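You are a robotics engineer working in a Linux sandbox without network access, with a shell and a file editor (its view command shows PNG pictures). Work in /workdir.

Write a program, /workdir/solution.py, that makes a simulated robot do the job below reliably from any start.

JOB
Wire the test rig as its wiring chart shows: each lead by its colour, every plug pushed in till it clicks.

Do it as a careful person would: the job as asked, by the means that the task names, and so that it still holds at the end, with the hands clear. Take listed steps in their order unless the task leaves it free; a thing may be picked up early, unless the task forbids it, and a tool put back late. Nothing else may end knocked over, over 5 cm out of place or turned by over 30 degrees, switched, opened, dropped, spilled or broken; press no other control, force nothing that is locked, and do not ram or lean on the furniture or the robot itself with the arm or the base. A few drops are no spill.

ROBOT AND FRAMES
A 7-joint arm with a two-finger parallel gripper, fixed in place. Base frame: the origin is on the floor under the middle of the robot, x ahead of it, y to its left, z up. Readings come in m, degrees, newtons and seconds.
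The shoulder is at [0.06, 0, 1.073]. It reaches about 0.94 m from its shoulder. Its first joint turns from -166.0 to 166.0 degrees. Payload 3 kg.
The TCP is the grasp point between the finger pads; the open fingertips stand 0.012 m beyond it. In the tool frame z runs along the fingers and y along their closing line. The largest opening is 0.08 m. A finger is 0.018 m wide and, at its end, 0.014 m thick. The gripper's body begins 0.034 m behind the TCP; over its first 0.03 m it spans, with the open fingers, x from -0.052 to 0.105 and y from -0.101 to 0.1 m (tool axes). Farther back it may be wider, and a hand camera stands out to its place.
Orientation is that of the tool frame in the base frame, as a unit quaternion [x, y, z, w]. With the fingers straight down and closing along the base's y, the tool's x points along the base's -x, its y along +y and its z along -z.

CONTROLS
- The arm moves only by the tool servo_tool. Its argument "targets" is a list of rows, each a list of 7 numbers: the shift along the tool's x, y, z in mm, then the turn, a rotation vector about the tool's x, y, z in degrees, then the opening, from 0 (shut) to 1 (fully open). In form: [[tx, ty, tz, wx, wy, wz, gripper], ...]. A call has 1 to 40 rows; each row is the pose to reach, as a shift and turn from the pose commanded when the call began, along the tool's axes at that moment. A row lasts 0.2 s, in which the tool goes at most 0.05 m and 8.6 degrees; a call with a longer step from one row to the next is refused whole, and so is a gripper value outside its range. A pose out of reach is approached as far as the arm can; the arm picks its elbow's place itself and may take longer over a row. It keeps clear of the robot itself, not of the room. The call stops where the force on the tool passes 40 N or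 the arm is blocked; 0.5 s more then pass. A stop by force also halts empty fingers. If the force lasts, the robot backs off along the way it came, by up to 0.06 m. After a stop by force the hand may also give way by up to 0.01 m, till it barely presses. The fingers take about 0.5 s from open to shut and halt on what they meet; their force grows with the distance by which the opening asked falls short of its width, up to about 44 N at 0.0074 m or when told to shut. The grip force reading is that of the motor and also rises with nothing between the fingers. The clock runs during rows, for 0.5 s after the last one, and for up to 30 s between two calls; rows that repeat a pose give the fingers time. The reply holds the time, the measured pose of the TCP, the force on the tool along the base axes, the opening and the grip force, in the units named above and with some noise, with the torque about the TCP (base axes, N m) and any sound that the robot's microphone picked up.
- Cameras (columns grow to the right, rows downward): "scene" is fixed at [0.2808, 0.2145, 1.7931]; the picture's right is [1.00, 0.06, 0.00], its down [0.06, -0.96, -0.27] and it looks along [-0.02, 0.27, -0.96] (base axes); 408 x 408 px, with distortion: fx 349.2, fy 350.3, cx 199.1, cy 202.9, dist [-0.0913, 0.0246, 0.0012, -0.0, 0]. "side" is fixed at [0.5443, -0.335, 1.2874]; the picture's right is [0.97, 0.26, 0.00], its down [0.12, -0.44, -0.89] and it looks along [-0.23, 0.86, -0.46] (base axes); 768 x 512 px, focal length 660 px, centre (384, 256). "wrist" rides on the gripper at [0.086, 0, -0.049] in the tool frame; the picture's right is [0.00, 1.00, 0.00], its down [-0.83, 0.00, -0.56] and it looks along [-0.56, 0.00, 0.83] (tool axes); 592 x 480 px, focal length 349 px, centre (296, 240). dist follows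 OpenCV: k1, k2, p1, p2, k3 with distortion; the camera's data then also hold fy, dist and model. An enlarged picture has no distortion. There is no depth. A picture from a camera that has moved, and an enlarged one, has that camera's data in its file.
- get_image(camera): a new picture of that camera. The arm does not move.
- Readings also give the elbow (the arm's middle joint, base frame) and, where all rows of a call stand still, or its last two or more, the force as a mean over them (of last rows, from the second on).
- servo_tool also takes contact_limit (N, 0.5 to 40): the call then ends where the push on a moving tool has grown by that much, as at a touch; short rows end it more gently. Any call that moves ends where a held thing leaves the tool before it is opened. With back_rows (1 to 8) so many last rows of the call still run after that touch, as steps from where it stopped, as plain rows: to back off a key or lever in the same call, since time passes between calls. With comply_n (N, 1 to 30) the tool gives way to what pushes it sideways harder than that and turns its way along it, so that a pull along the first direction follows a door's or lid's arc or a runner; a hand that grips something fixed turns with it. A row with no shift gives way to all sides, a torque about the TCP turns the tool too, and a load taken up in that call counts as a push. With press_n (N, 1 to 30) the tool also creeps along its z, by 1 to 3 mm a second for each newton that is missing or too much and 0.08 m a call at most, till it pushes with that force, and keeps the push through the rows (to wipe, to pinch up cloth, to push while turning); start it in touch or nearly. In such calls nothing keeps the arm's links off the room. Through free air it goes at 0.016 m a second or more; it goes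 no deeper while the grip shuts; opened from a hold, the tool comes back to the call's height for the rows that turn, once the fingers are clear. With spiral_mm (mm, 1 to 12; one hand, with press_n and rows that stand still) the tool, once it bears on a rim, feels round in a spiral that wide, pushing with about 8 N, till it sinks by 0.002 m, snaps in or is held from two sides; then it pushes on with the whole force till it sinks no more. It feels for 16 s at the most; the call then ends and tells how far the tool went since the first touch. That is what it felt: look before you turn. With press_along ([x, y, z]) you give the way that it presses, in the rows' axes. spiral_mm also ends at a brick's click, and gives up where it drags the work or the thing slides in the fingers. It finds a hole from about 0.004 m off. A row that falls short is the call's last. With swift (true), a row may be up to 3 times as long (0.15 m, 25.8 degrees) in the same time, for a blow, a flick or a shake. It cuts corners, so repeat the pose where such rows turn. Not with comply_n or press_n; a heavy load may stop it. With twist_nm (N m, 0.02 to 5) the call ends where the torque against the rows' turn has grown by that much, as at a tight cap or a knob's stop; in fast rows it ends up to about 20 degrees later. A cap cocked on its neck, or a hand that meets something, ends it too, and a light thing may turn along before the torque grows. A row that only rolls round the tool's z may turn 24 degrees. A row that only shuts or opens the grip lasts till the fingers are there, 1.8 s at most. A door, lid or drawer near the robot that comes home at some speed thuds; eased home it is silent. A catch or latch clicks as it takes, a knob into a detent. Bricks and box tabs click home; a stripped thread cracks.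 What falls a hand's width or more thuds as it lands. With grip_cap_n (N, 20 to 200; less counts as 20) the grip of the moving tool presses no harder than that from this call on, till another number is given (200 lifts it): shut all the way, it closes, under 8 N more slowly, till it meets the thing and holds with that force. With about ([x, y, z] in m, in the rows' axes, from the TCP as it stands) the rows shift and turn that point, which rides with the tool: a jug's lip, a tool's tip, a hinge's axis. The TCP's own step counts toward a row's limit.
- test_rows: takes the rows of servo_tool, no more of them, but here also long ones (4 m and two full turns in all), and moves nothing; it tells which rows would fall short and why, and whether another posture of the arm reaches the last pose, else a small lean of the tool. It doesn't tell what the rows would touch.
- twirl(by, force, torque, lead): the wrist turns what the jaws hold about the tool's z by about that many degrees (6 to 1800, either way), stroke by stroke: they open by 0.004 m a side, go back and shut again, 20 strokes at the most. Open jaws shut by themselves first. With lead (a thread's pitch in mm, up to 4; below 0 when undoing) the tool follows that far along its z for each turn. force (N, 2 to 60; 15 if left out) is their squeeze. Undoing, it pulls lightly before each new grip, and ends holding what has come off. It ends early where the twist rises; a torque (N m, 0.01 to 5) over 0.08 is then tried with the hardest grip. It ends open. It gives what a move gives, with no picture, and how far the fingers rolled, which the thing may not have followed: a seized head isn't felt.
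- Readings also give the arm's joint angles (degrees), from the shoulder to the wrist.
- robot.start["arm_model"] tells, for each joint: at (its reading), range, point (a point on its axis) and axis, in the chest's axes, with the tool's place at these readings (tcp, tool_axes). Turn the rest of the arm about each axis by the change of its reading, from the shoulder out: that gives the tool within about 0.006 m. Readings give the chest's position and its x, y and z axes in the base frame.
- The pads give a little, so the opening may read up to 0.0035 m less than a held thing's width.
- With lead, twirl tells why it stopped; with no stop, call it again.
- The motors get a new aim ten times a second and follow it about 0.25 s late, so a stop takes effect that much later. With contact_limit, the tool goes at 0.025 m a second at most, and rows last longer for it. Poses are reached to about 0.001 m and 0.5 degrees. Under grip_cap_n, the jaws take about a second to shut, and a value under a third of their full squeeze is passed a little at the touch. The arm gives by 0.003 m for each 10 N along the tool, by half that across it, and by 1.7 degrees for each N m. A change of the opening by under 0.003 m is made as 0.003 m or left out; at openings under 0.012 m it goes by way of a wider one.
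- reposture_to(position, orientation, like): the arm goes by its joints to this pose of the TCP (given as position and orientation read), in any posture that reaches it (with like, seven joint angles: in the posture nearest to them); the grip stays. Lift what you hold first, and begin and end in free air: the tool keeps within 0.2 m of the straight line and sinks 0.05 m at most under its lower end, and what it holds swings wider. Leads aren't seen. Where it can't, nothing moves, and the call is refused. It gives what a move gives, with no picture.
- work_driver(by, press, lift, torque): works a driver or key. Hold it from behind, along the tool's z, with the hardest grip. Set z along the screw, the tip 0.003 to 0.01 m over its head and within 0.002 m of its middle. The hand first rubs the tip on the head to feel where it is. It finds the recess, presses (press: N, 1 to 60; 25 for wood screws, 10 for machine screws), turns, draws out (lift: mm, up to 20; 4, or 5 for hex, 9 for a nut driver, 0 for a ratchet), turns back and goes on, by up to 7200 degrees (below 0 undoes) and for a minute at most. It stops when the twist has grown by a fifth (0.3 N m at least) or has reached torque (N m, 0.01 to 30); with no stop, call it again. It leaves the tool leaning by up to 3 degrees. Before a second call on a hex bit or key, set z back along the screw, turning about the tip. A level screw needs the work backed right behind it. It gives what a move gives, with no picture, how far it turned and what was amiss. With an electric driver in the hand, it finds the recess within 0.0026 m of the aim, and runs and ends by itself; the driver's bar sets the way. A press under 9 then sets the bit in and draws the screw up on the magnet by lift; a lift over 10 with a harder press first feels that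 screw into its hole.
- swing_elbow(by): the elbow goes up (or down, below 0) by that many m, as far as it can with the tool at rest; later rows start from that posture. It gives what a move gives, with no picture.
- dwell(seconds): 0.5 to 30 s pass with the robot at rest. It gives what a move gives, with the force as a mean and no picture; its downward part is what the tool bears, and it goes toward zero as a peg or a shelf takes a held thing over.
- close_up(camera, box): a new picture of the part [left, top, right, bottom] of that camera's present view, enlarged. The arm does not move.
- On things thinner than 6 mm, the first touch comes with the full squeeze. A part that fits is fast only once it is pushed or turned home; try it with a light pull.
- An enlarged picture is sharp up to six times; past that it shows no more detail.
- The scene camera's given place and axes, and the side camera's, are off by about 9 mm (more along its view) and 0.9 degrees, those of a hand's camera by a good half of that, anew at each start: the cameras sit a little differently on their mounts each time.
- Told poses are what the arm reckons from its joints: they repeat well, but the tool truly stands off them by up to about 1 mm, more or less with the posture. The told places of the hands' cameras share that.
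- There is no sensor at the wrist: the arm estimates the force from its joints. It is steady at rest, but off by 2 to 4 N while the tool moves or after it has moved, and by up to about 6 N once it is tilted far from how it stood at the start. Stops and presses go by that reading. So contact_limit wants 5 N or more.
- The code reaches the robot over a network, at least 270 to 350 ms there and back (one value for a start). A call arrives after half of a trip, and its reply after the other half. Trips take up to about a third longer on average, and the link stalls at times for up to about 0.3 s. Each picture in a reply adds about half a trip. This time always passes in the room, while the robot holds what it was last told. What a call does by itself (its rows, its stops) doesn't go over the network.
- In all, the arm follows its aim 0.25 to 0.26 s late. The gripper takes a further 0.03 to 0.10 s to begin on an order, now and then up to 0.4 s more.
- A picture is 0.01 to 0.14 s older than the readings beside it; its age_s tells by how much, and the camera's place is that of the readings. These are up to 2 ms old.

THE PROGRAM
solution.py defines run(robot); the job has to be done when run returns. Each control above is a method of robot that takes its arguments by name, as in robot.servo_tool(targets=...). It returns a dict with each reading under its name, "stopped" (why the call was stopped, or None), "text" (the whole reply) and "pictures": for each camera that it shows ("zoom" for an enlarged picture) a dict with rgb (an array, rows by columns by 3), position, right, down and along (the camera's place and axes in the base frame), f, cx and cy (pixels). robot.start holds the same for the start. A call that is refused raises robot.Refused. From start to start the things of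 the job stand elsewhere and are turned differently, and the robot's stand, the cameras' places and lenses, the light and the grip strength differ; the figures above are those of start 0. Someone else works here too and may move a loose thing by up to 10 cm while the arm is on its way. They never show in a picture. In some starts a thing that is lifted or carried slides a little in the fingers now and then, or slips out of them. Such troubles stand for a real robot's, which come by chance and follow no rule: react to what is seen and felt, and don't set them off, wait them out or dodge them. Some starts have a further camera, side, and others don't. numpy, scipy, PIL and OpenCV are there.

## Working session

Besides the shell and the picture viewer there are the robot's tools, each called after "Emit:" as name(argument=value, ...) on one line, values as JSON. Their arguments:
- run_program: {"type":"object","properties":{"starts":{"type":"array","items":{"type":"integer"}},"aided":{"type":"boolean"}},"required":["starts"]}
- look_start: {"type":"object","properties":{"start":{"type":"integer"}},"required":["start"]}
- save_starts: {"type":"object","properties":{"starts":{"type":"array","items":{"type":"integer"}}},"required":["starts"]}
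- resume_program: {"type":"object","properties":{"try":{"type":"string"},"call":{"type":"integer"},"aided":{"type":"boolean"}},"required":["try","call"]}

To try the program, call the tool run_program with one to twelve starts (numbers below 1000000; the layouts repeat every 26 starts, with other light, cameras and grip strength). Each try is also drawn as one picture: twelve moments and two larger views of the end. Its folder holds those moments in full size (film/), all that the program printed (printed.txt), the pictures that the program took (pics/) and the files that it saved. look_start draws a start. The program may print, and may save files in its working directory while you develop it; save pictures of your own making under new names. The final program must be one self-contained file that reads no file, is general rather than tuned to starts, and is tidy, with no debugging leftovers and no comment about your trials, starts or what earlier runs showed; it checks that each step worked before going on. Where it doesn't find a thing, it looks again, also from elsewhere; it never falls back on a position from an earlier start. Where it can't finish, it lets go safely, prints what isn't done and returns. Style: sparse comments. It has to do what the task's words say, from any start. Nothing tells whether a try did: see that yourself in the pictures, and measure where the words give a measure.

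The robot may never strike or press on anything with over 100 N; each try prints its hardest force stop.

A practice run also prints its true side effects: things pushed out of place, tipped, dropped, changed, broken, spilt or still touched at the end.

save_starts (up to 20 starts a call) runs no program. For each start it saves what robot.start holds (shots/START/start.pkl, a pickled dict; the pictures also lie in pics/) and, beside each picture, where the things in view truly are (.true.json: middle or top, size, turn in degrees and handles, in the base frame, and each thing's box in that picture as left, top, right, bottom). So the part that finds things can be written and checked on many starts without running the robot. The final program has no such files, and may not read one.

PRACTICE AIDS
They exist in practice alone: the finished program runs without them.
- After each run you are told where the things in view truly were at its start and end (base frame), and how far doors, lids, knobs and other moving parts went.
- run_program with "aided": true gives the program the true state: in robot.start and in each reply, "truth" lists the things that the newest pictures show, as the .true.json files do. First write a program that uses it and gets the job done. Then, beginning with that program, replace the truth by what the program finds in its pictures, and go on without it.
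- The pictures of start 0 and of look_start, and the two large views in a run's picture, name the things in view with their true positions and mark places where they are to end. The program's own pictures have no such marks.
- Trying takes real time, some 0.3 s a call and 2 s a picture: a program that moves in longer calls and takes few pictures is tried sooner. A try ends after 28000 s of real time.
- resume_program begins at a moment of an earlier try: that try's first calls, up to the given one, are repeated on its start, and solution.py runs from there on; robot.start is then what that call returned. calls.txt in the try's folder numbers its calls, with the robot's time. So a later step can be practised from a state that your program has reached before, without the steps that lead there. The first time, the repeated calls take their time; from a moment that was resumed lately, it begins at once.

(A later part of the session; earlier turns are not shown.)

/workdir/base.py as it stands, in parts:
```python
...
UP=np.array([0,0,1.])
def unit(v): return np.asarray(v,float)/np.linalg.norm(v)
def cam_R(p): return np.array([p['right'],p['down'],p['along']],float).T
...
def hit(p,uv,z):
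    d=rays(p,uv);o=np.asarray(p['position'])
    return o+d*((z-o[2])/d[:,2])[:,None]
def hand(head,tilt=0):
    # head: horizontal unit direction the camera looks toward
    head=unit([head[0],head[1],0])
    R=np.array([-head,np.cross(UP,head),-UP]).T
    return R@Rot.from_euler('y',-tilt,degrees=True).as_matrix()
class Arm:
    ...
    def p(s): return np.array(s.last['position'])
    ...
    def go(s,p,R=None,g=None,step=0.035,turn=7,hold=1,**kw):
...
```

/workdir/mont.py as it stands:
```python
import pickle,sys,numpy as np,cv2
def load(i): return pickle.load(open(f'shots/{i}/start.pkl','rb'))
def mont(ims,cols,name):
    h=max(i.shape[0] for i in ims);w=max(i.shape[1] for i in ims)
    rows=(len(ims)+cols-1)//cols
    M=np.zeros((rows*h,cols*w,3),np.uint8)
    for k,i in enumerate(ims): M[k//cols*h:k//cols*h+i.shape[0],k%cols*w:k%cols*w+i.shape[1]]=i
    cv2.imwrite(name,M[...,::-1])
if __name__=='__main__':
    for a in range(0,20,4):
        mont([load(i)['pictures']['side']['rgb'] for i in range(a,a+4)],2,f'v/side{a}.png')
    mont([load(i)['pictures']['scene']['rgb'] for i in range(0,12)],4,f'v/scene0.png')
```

Emit:
run_program(starts=[0], aided=true)

```text
start 0: the program ran to its end; ended at 26 s after 20 calls; force stops 0; side effects: none; picture: runs/003_start0/film.png
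truly, at the start (base frame, m): blue lead middle [0.121, 0.631, 0.743]; blue plug middle [0.122, 0.732, 0.746], turned -16.0 degrees; blue plug middle [0.172, 0.718, 0.746], turned -16.0 degrees; yellow lead middle [0.228, 0.485, 0.743]; yellow plug middle [0.224, 0.577, 0.746], turned -17.0 degrees; yellow plug middle [0.286, 0.583, 0.746], turned -23.0 degrees; white lead middle [0.244, 0.477, 0.745]; white plug middle [0.316, 0.548, 0.747], turned -61.0 degrees; white plug middle [0.34, 0.512, 0.746], turned -56.0 degrees; green lead middle [0.335, 0.389, 0.743]; green plug middle [0.407, 0.46, 0.746], turned -59.0 degrees; green plug middle [0.433, 0.415, 0.746], turned -62.0 degrees; orange lead middle [0.423, 0.343, 0.743]; orange plug middle [0.506, 0.402, 0.746], turned -70.0 degrees; orange plug middle [0.522, 0.353, 0.746], turned -70.0 degrees; red lead middle [0.52, 0.24, 0.743]
truly, at the end (base frame, m): blue lead middle [0.121, 0.631, 0.743]; blue plug middle [0.122, 0.732, 0.746], turned -16.0 degrees; blue plug middle [0.172, 0.718, 0.746], turned -16.0 degrees; yellow lead middle [0.228, 0.485, 0.743]; yellow plug middle [0.224, 0.577, 0.746], turned -17.0 degrees; yellow plug middle [0.286, 0.583, 0.746], turned -23.0 degrees; white lead middle [0.244, 0.477, 0.745]; white plug middle [0.316, 0.548, 0.747], turned -61.0 degrees; white plug middle [0.34, 0.512, 0.746], turned -56.0 degrees; green lead middle [0.335, 0.389, 0.743]; green plug middle [0.407, 0.46, 0.746], turned -59.0 degrees; green plug middle [0.433, 0.415, 0.746], turned -62.0 degrees; orange lead middle [0.423, 0.343, 0.743]; orange plug middle [0.506, 0.402, 0.746], turned -70.0 degrees; orange plug middle [0.522, 0.353, 0.746], turned -70.0 degrees; red lead middle [0.52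, 0.24, 0.743]
.6, 'cx': 296.0, 'cy': 240.0, 'age_s': 0.054, 'rgb': (480, 592, 3)}}
plugz dict_keys(['stopped', 'text', '2.67 times; it has an f, cx and cy of its own', 'truth', 'pictures']) 2.67 times; it has an f, cx and cy of its own {'zoom': {'position': array([0.3335, 0.4162, 0.8653]), 'right': array([-0.5197,  0.8543, -0.0036]), 'down': array([0.7053, 0.4314, 0.5625]), 'along': array([ 0.4821,  0.2898, -0.8268]), 'f': 929.7, 'cx': 296.0, 'cy': 213.3, 'age_s': 0.047, 'rgb': (480, 592, 3)}}
time: 21.9
position: [0.2871, 0.5834, 0.8163]
orientation: [-0.549, 0.836, 0.001, 0.002]
ft_force: [-0.3, -0.3, -0.5]
torque: [0.09, -0.16, -0.03]
grip_width: 0.08
grip_force: 0.1
joint angles: [37.5, 40.4, 32.7, 108.4, -32.7, 40.5, 22.8]
elbow: [0.2369, 0.1922, 1.2691]
joints allow a turn about the tool's z of: [150.0, -250.0]
chest position: [0.0, 0.0001, 1.073]
chest axes: [[1.0, 0.0001, 0.0], [-0.0001, 1.0, 0.0], [0.0, 0.0, 1.0]]
plug dict_keys(['stopped', 'text', 'taken', 'truth', 'pictures']) taken {'wrist': {'position': array([0.2526, 0.5046, 0.8654]), 'right': array([-9.180e-01,  3.966e-01, -5.000e-04]), 'down': array([0.3265, 0.7566, 0.5665]), 'along': array([ 0.2251,  0.5198, -0.8241]), 'f': 348.6, 'cx': 296.0, 'cy': 240.0, 'age_s': 0.033, 'rgb': (480, 592, 3)}}
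plugz dict_keys(['stopped', 'text', '2.67 times; it has an f, cx and cy of its own', 'truth', 'pictures']) 2.67 times; it has an f, cx and cy of its own {'zoom': {'position': array([0.2526, 0.5046, 0.8654]), 'right': array([-9.179e-01,  3.969e-01, -3.000e-04]), 'down': array([0.3268, 0.7564, 0.5665]), 'along': array([ 0.2251,  0.5199, -0.824 ]), 'f': 929.7, 'cx': 296.0, 'cy': 213.3, 'age_s': 0.056, 'rgb': (480, 592, 3)}}
time: 25.1
position: [0.2872, 0.5834, 0.8163]
orientation: [-0.548, 0.836, 0.001, 0.002]
ft_force: [-0.3, -0.3, -0.5]
mean force: [-0.33, -0.37, -0.46]
torque: [0.1, -0.16, -0.04]
grip_width: 0.0
grip_force: 22.6
joint angles: [37.4, 40.4, 32.7, 108.4, -32.7, 40.4, 22.8]
elbow: [0.2379, 0.192, 1.269]
joints allow a turn about the tool's z of: [150.0, -250.0]
chest position: [0.0, 0.0001, 1.073]
chest axes: [[1.0, 0.0, 0.0], [0.0, 1.0, 0.0], [0.0, 0.0, 1.0]]
shut dict_keys(['stopped', 'text', 'taken', 'truth', 'pictures']) taken {'wrist': {'position': array([0.2526, 0.5046, 0.8654]), 'right': array([-9.179e-01,  3.968e-01, -3.000e-04]), 'down': array([0.3268, 0.7565, 0.5665]), 'along': array([ 0.2251,  0.5198, -0.824 ]), 'f': 348.6, 'cx': 296.0, 'cy': 240.0, 'age_s': 0.032, 'rgb': (480, 592, 3)}}
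```

```bash
cd /workdir; ls -R runs/003_start0 | head -60; head -30 runs/003_start0/printed.txt | cut -c1-700; cat runs/003_start0/calls.txt | cut -c1-200; python3 -c "
from mont import *
L=pickle.load(open('runs/003_start0/log.pkl','rb'))
ims=[list(l[1]['pictures'].values())[0]['rgb'] for l in L]
mont(ims[:6],3,'v/a.png');mont(ims[6:],3,'v/b.png')"
```

```text
runs/003_start0:
calls.txt
film
film.png
log.pkl
pics
printed.txt
solution.py

runs/003_start0/film:
00_0s.png
01_0s.png
02_7s.png
03_7s.png
04_14s.png
05_14s.png
06_20s.png
07_20s.png
08_25s.png
09_25s.png
10_26s.png
11_26s.png

runs/003_start0/pics:
000_scene.json
000_scene.png
000_side.json
000_side.png
000_wrist.json
000_wrist.png
002_wrist.json
002_wrist.png
005_wrist.json
005_wrist.png
006_zoom.json
006_zoom.png
008_wrist.json
008_wrist.png
009_zoom.json
009_zoom.png
012_wrist.json
012_wrist.png
013_zoom.json
013_zoom.png
016_wrist.json
016_wrist.png
017_zoom.json
017_zoom.png
020_wrist.json
020_wrist.png
021_zoom.json
021_zoom.png
024_wrist.json
024_wrist.png
[0.21270645 0.81286996 0.8       ] [0.68083822 0.34913532 0.8       ] [ 0.71043545 -0.70376237  0.        ] [ 0.70376237  0.71043545 -0.        ]
dict_keys(['stopped', 'text', 'time', 'position', 'orientation', 'ft_force', 'torque', 'grip_width', 'grip_force', 'joint angles', 'elbow', "joints allow a turn about the tool's z of", 'chest position', 'chest axes', 'truth', 'pictures']) time: 3.4
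position: [0.3416, 0.4746, 1.0398]
orientation: [-0.386, 0.922, -0.002, -0.001]
ft_force: [-1.6, 0.7, 1.4]
torque: [-0.01, -0.26, 0.23]
grip_width: 0.08
grip_force: 0.1
joint angles: [33.2, 2.9, 26.4, 120.1, -1.7, 57.5, 15.1]
elbow: [0.1149, 0.0799, 1.385]
joints allow a turn about the tool's z of: [100.0, -220.0]
chest position: [0.0, 0.0001, 1.073]
chest axes: [[1.0, 0.0, 0.0], [0.0, 1.0, 0.0], [0.0, 0.0, 1.0]] []
over dict_keys(['stopped', 'text', 'taken', 'truth', 'pictures']) taken {'wrist': {'position': array([0.2809, 0.4136, 1.0899]), 'right': array([-0.7134,  0.7007, -0.0038]), 'down': array([0.5788, 0.5923, 0.5605]), 'along': array([ 0.3951,  0.3977, -0.8282]), 'f': 348.6, 'cx': 296.0, 'cy': 240.0, 'age_s': 0.038, 'rgb': (480, 592, 3)}}
time: 7.0
position: [0.2058, 0.6519, 0.8105]
orientation: [-0.381, 0.915, 0.05, 0.123]
ft_force: [0.5, 0.0, 2.3]
torque: [0.07, -0.05, 0.08]
grip_width: 0.08
grip_force: 0.0
joint angles: [63.9, 39.4, 13.7, 106.9, -38.7, 26.0, 62.3]
elbow: [0.158, 0.244, 1.266]
joints allow a turn about the tool's z of: [120.0, -280.0]
chest position: [0.0, 0.0001, 1.073]
chest axes: [[1.0, 0.0001, 0.0], [-0.0001, 1.0, 0.0], [0.0, 0.0, 1.0]]
low dict_keys(['stopped', 'text', 'taken', 'truth', 'pictures']) taken {'wrist': {'position': array([0.1382, 0.5841, 0.8364]), 'right': array([-0.71  ,  0.7042, -0.0015]), 'down': array([0.4568, 0.4622, 0.76  ]), 'along': array([ 0.5359,  0.5389, -0.6498]), 'f': 348.6, 'cx': 296.0, 'cy': 240.0, 'age_s': 0.03, 'rgb': (480, 592, 3)}}
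lowz dict_keys(['stopped', 'text', '2.96 times; it has an f, cx and cy of its own', 'truth', 'pictures']) 2.96 times; it has an f, cx and cy of its own {'zoom': {'position': array([0.1383, 0.5841, 0.8365]), 'right': array([-0.71  ,  0.7042, -0.0013]), 'down': array([0.457 , 0.4621, 0.7601]), 'along': array([ 0.5358,  0.539 , -0.6498]), 'f': 1032.0, 'cx': 296.0, 'cy': 417.6, 'age_s': 0.043, 'rgb': (480, 592, 3)}}
time: 10.4
position: [0.3625, 0.4955, 0.8098]
1 3.4 s servo_tool
2 3.8 s get_image
3 7.0 s servo_tool
4 7.3 s get_image
5 7.8 s close_up
6 10.4 s servo_tool
7 10.8 s get_image
8 11.2 s close_up
9 14.0 s servo_tool
10 14.3 s get_image
11 14.9 s close_up
12 16.5 s servo_tool
13 18.6 s servo_tool
14 19.0 s get_image
15 19.6 s close_up
16 21.9 s servo_tool
17 22.2 s get_image
18 22.7 s close_up
19 25.1 s servo_tool
20 25.5 s get_image
```

View /workdir/v/a.png

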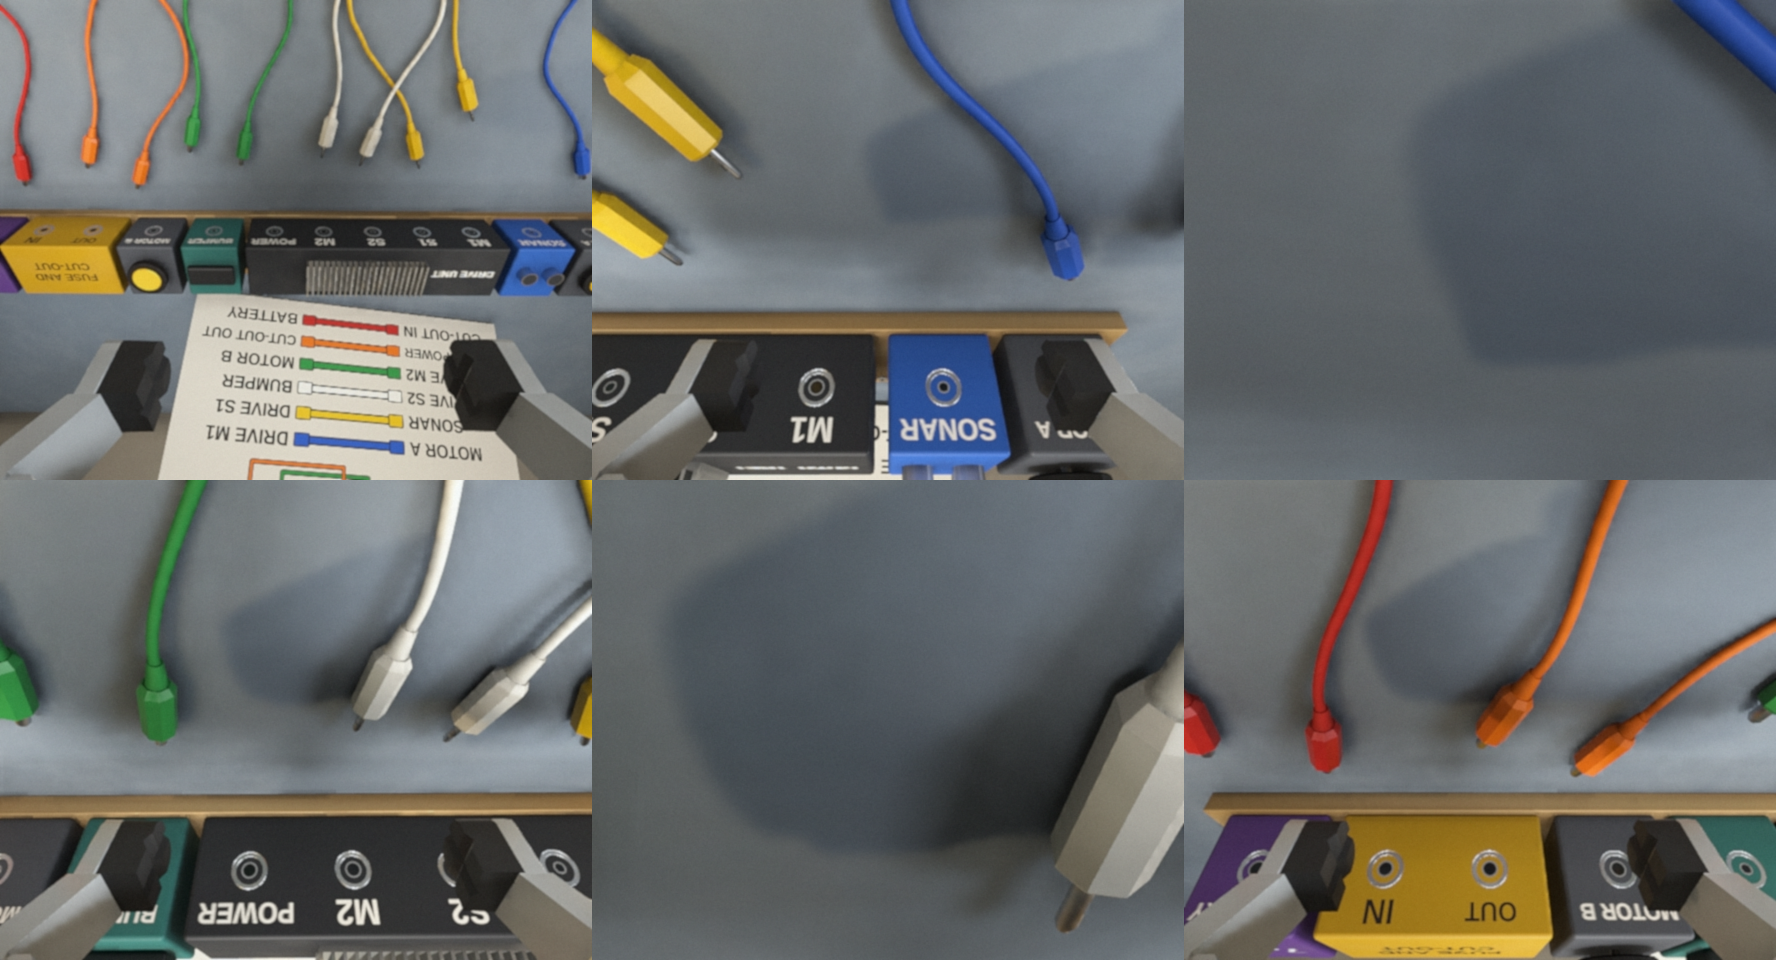

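View /workdir/v/b.png

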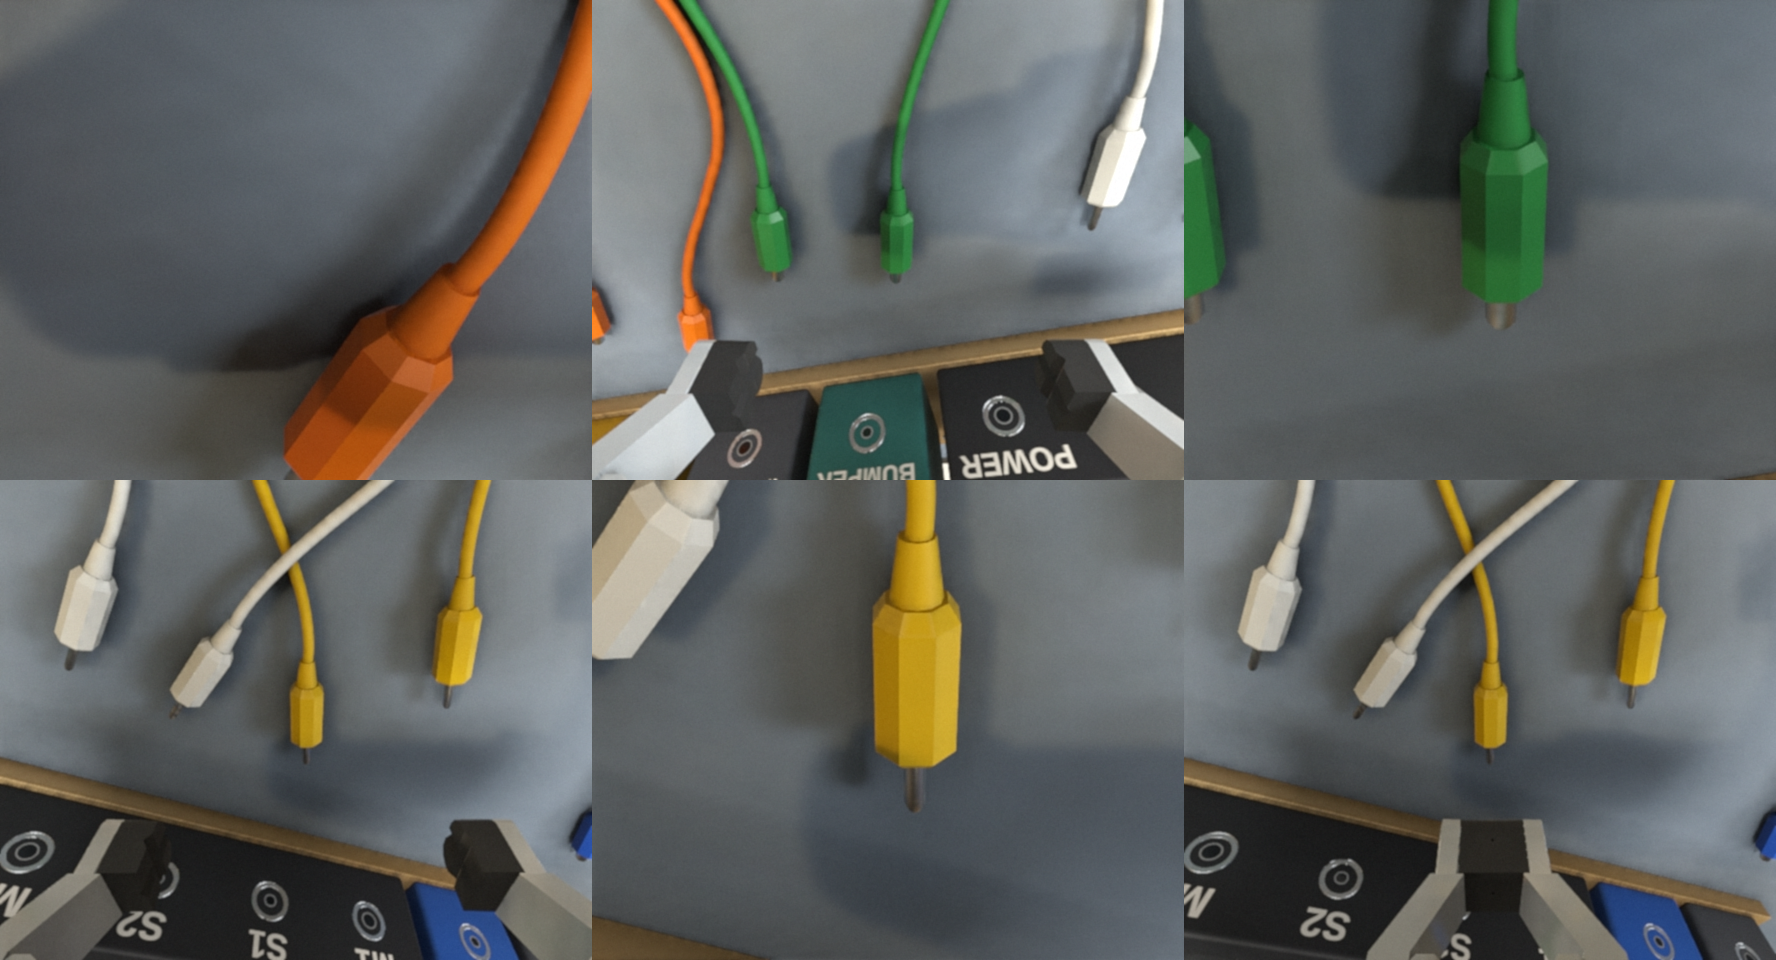

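```bash
cd /workdir; cat base.py > solution.py; cat >> solution.py <<'E'
CP=np.array([0.086,0,-0.049]);CA=unit([-0.5605,0,0.828])
def proj(p,X):
    c=(np.asarray(X)-p['position'])@cam_R(p);return c[...,:2]/c[...,2:]*p['f']+[p['cx'],p['cy']]
def run(robot):
    a=Arm(robot);log=[]
    sc=robot.start['pictures']['scene']
    A,B=hit(sc,[[189,108],[341,261]],0.80)
    u=unit(B-A);n=np.cross(UP,u);mid=(A+B)/2;mid[2]=0.74
    def pic(tag,box=None,cam='wrist'):
        r=robot.get_image(camera=cam) if box is None else robot.close_up(camera=cam,box=[int(b) for b in box])
        log.append((tag,r,a.last['position'],a.last['orientation']))
        return list(r['pictures'].values())[0]
    def view(T,head,tilt,dist):
        R=hand(head,tilt);p=T-R@CA*dist-R@CP
        r=a.go(p,R,hold=2);print(np.round(p,4),r['position'],r['stopped'],r['joint angles'])
    def rz(v,d): return Rot.from_euler('z',d,degrees=True).apply(v)
    F=mid-n*0.025+UP*0.03
    for s,yaw,tilt,d in ((-0.25,0,15,0.25),(-0.25,-35,10,0.22),(-0.2,35,10,0.22),(-0.1,0,0,0.3),(0,0,25,0.45),(0,-40,20,0.25),(0,40,20,0.25),(0.05,0,20,0.2),(0.25,-35,10,0.22),(0.25,35,10,0.22),(0.22,0,15,0.25)):
        view(F+u*s,rz(n,yaw),tilt,d);pic('cal')
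    for s in (0.2,-0.23):
        view(F+u*s,n,25,0.17);pic('cal');pic('z',[196,160,396,320])
    view(F+u*s,n,10,0.25)
    for P,yaw in (([0.407,0.46,0.746],-59),([0.286,0.583,0.746],-23)):
        h=np.array([-np.sin(np.radians(yaw)),np.cos(np.radians(yaw)),0])
        view(np.array(P),rz(h,0),-34,0.2);pic('plug');pic('plugz',[226,183,366,297])
    side=robot.start['pictures']['side']
    P=np.array([0.42,0.25,0.95]);v=P-side['position']
    for d in (0,90):
        a.go(P,hand(rz(v,d),0));c=proj(side,P+UP*0.06)
        pic('hand',[c[0]-150,c[1]-100,c[0]+150,c[1]+100],'side')
    pickle.dump(log,open('log.pkl','wb'))
E
```

```text
(no output)
```

Emit:
run_program(starts=[0], aided=true)

```text
start 0: the program ran to its end; ended at 62 s after 39 calls; force stops 0; side effects: none; picture: runs/004_start0/film.png
truly, at the start (base frame, m): blue lead middle [0.121, 0.631, 0.743]; blue plug middle [0.122, 0.732, 0.746], turned -16.0 degrees; blue plug middle [0.172, 0.718, 0.746], turned -16.0 degrees; yellow lead middle [0.228, 0.485, 0.743]; yellow plug middle [0.224, 0.577, 0.746], turned -17.0 degrees; yellow plug middle [0.286, 0.583, 0.746], turned -23.0 degrees; white lead middle [0.244, 0.477, 0.745]; white plug middle [0.316, 0.548, 0.747], turned -61.0 degrees; white plug middle [0.34, 0.512, 0.746], turned -56.0 degrees; green lead middle [0.335, 0.389, 0.743]; green plug middle [0.407, 0.46, 0.746], turned -59.0 degrees; green plug middle [0.433, 0.415, 0.746], turned -62.0 degrees; orange lead middle [0.423, 0.343, 0.743]; orange plug middle [0.506, 0.402, 0.746], turned -70.0 degrees; orange plug middle [0.522, 0.353, 0.746], turned -70.0 degrees; red lead middle [0.52, 0.24, 0.743]
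truly, at the end (base frame, m): blue lead middle [0.121, 0.631, 0.743]; blue plug middle [0.122, 0.732, 0.746], turned -16.0 degrees; blue plug middle [0.172, 0.718, 0.746], turned -16.0 degrees; yellow lead middle [0.228, 0.485, 0.743]; yellow plug middle [0.224, 0.577, 0.746], turned -17.0 degrees; yellow plug middle [0.286, 0.583, 0.746], turned -23.0 degrees; white lead middle [0.244, 0.477, 0.745]; white plug middle [0.316, 0.548, 0.747], turned -61.0 degrees; white plug middle [0.34, 0.512, 0.746], turned -56.0 degrees; green lead middle [0.335, 0.389, 0.743]; green plug middle [0.407, 0.46, 0.746], turned -59.0 degrees; green plug middle [0.433, 0.415, 0.746], turned -62.0 degrees; orange lead middle [0.423, 0.343, 0.743]; orange plug middle [0.506, 0.402, 0.746], turned -70.0 degrees; orange plug middle [0.522, 0.353, 0.746], turned -70.0 degrees; red lead middle [0.52, 0.24, 0.743]
[0.186  0.673  0.9086] [0.1864, 0.673, 0.9083] None [46.6, 36.6, 38.1, 103.1, -46.1, 42.6, 64.8]
[0.1926 0.7285 0.8947] [0.1919, 0.7283, 0.895] None [59.4, 48.3, 30.5, 79.4, -37.8, 58.8, 90.7]
[0.277  0.645  0.8947] [0.2771, 0.6453, 0.8946] None [28.8, 43.0, 47.7, 102.8, -43.1, 42.7, 16.5]
[0.3003 0.5752 0.9694] [0.3005, 0.576, 0.9699] None [21.9, 28.7, 50.9, 107.1, -26.4, 57.1, 39.0]
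[0.2269 0.359  0.9931] [0.2278, 0.3583, 0.9929] None [33.0, -34.2, 43.3, 166.8, 32.7, 19.7, 1.1]
[0.3247 0.5536 0.9   ] [0.3251, 0.5539, 0.9001] None [-56.2, -38.8, 122.3, 119.5, 25.5, 32.2, 48.5]
[0.4205 0.4587 0.9   ] [0.4192, 0.4585, 0.8998] None [-94.2, -19.6, 146.8, 128.1, 52.3, 26.3, -75.3]
[0.4194 0.4823 0.8707] [0.4197, 0.4825, 0.8704] None [-76.6, -33.3, 134.4, 125.0, 56.1, 19.0, -30.5]
[0.5479 0.3766 0.8947] [0.5484, 0.3765, 0.8939] None [-84.6, -41.5, 120.3, 116.3, 48.1, 40.9, -1.9]
[0.5967 0.3283 0.8947] [0.5962, 0.3281, 0.8948] None [-108.8, -33.0, 136.3, 112.2, 44.1, 44.3, -79.3]
[0.5199 0.3422 0.9086] [0.5204, 0.3427, 0.9089] None [-87.8, -24.3, 126.2, 129.3, 46.7, 28.0, -42.0]
[0.538  0.3889 0.8492] [0.5382, 0.3887, 0.8496] None [-99.6, -34.8, 143.5, 120.7, 76.6, 16.7, -64.0]
[0.2326 0.6916 0.8492] [0.2313, 0.6907, 0.8508] None [-55.7, -56.4, 129.4, 101.2, 54.0, 26.1, 3.6]
[0.2089 0.6677 0.9162] [0.2095, 0.668, 0.9157] None [-53.2, -47.9, 122.7, 100.2, 44.8, 49.0, 8.0]
[0.4443 0.4824 0.8573] [0.4443, 0.4826, 0.8565] None [-100.6, -59.8, 132.0, 74.1, 43.1, 99.4, -3.3]
[0.303  0.6231 0.8573] [0.3029, 0.6239, 0.8563] None [-95.8, -73.1, 138.1, 40.0, 35.7, 110.2, -9.4]
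```

```bash
cd /workdir; python3 -c "
from mont import *
L=pickle.load(open('runs/004_start0/log.pkl','rb'))
g=lambda l:list(l[1]['pictures'].values())[0]['rgb']
mont([g(l) for l in L if l[0]=='cal'][:12],3,'v/a.png');mont([g(l) for l in L if l[0]!='cal'],3,'v/b.png')"
```

```text
(no output)
```

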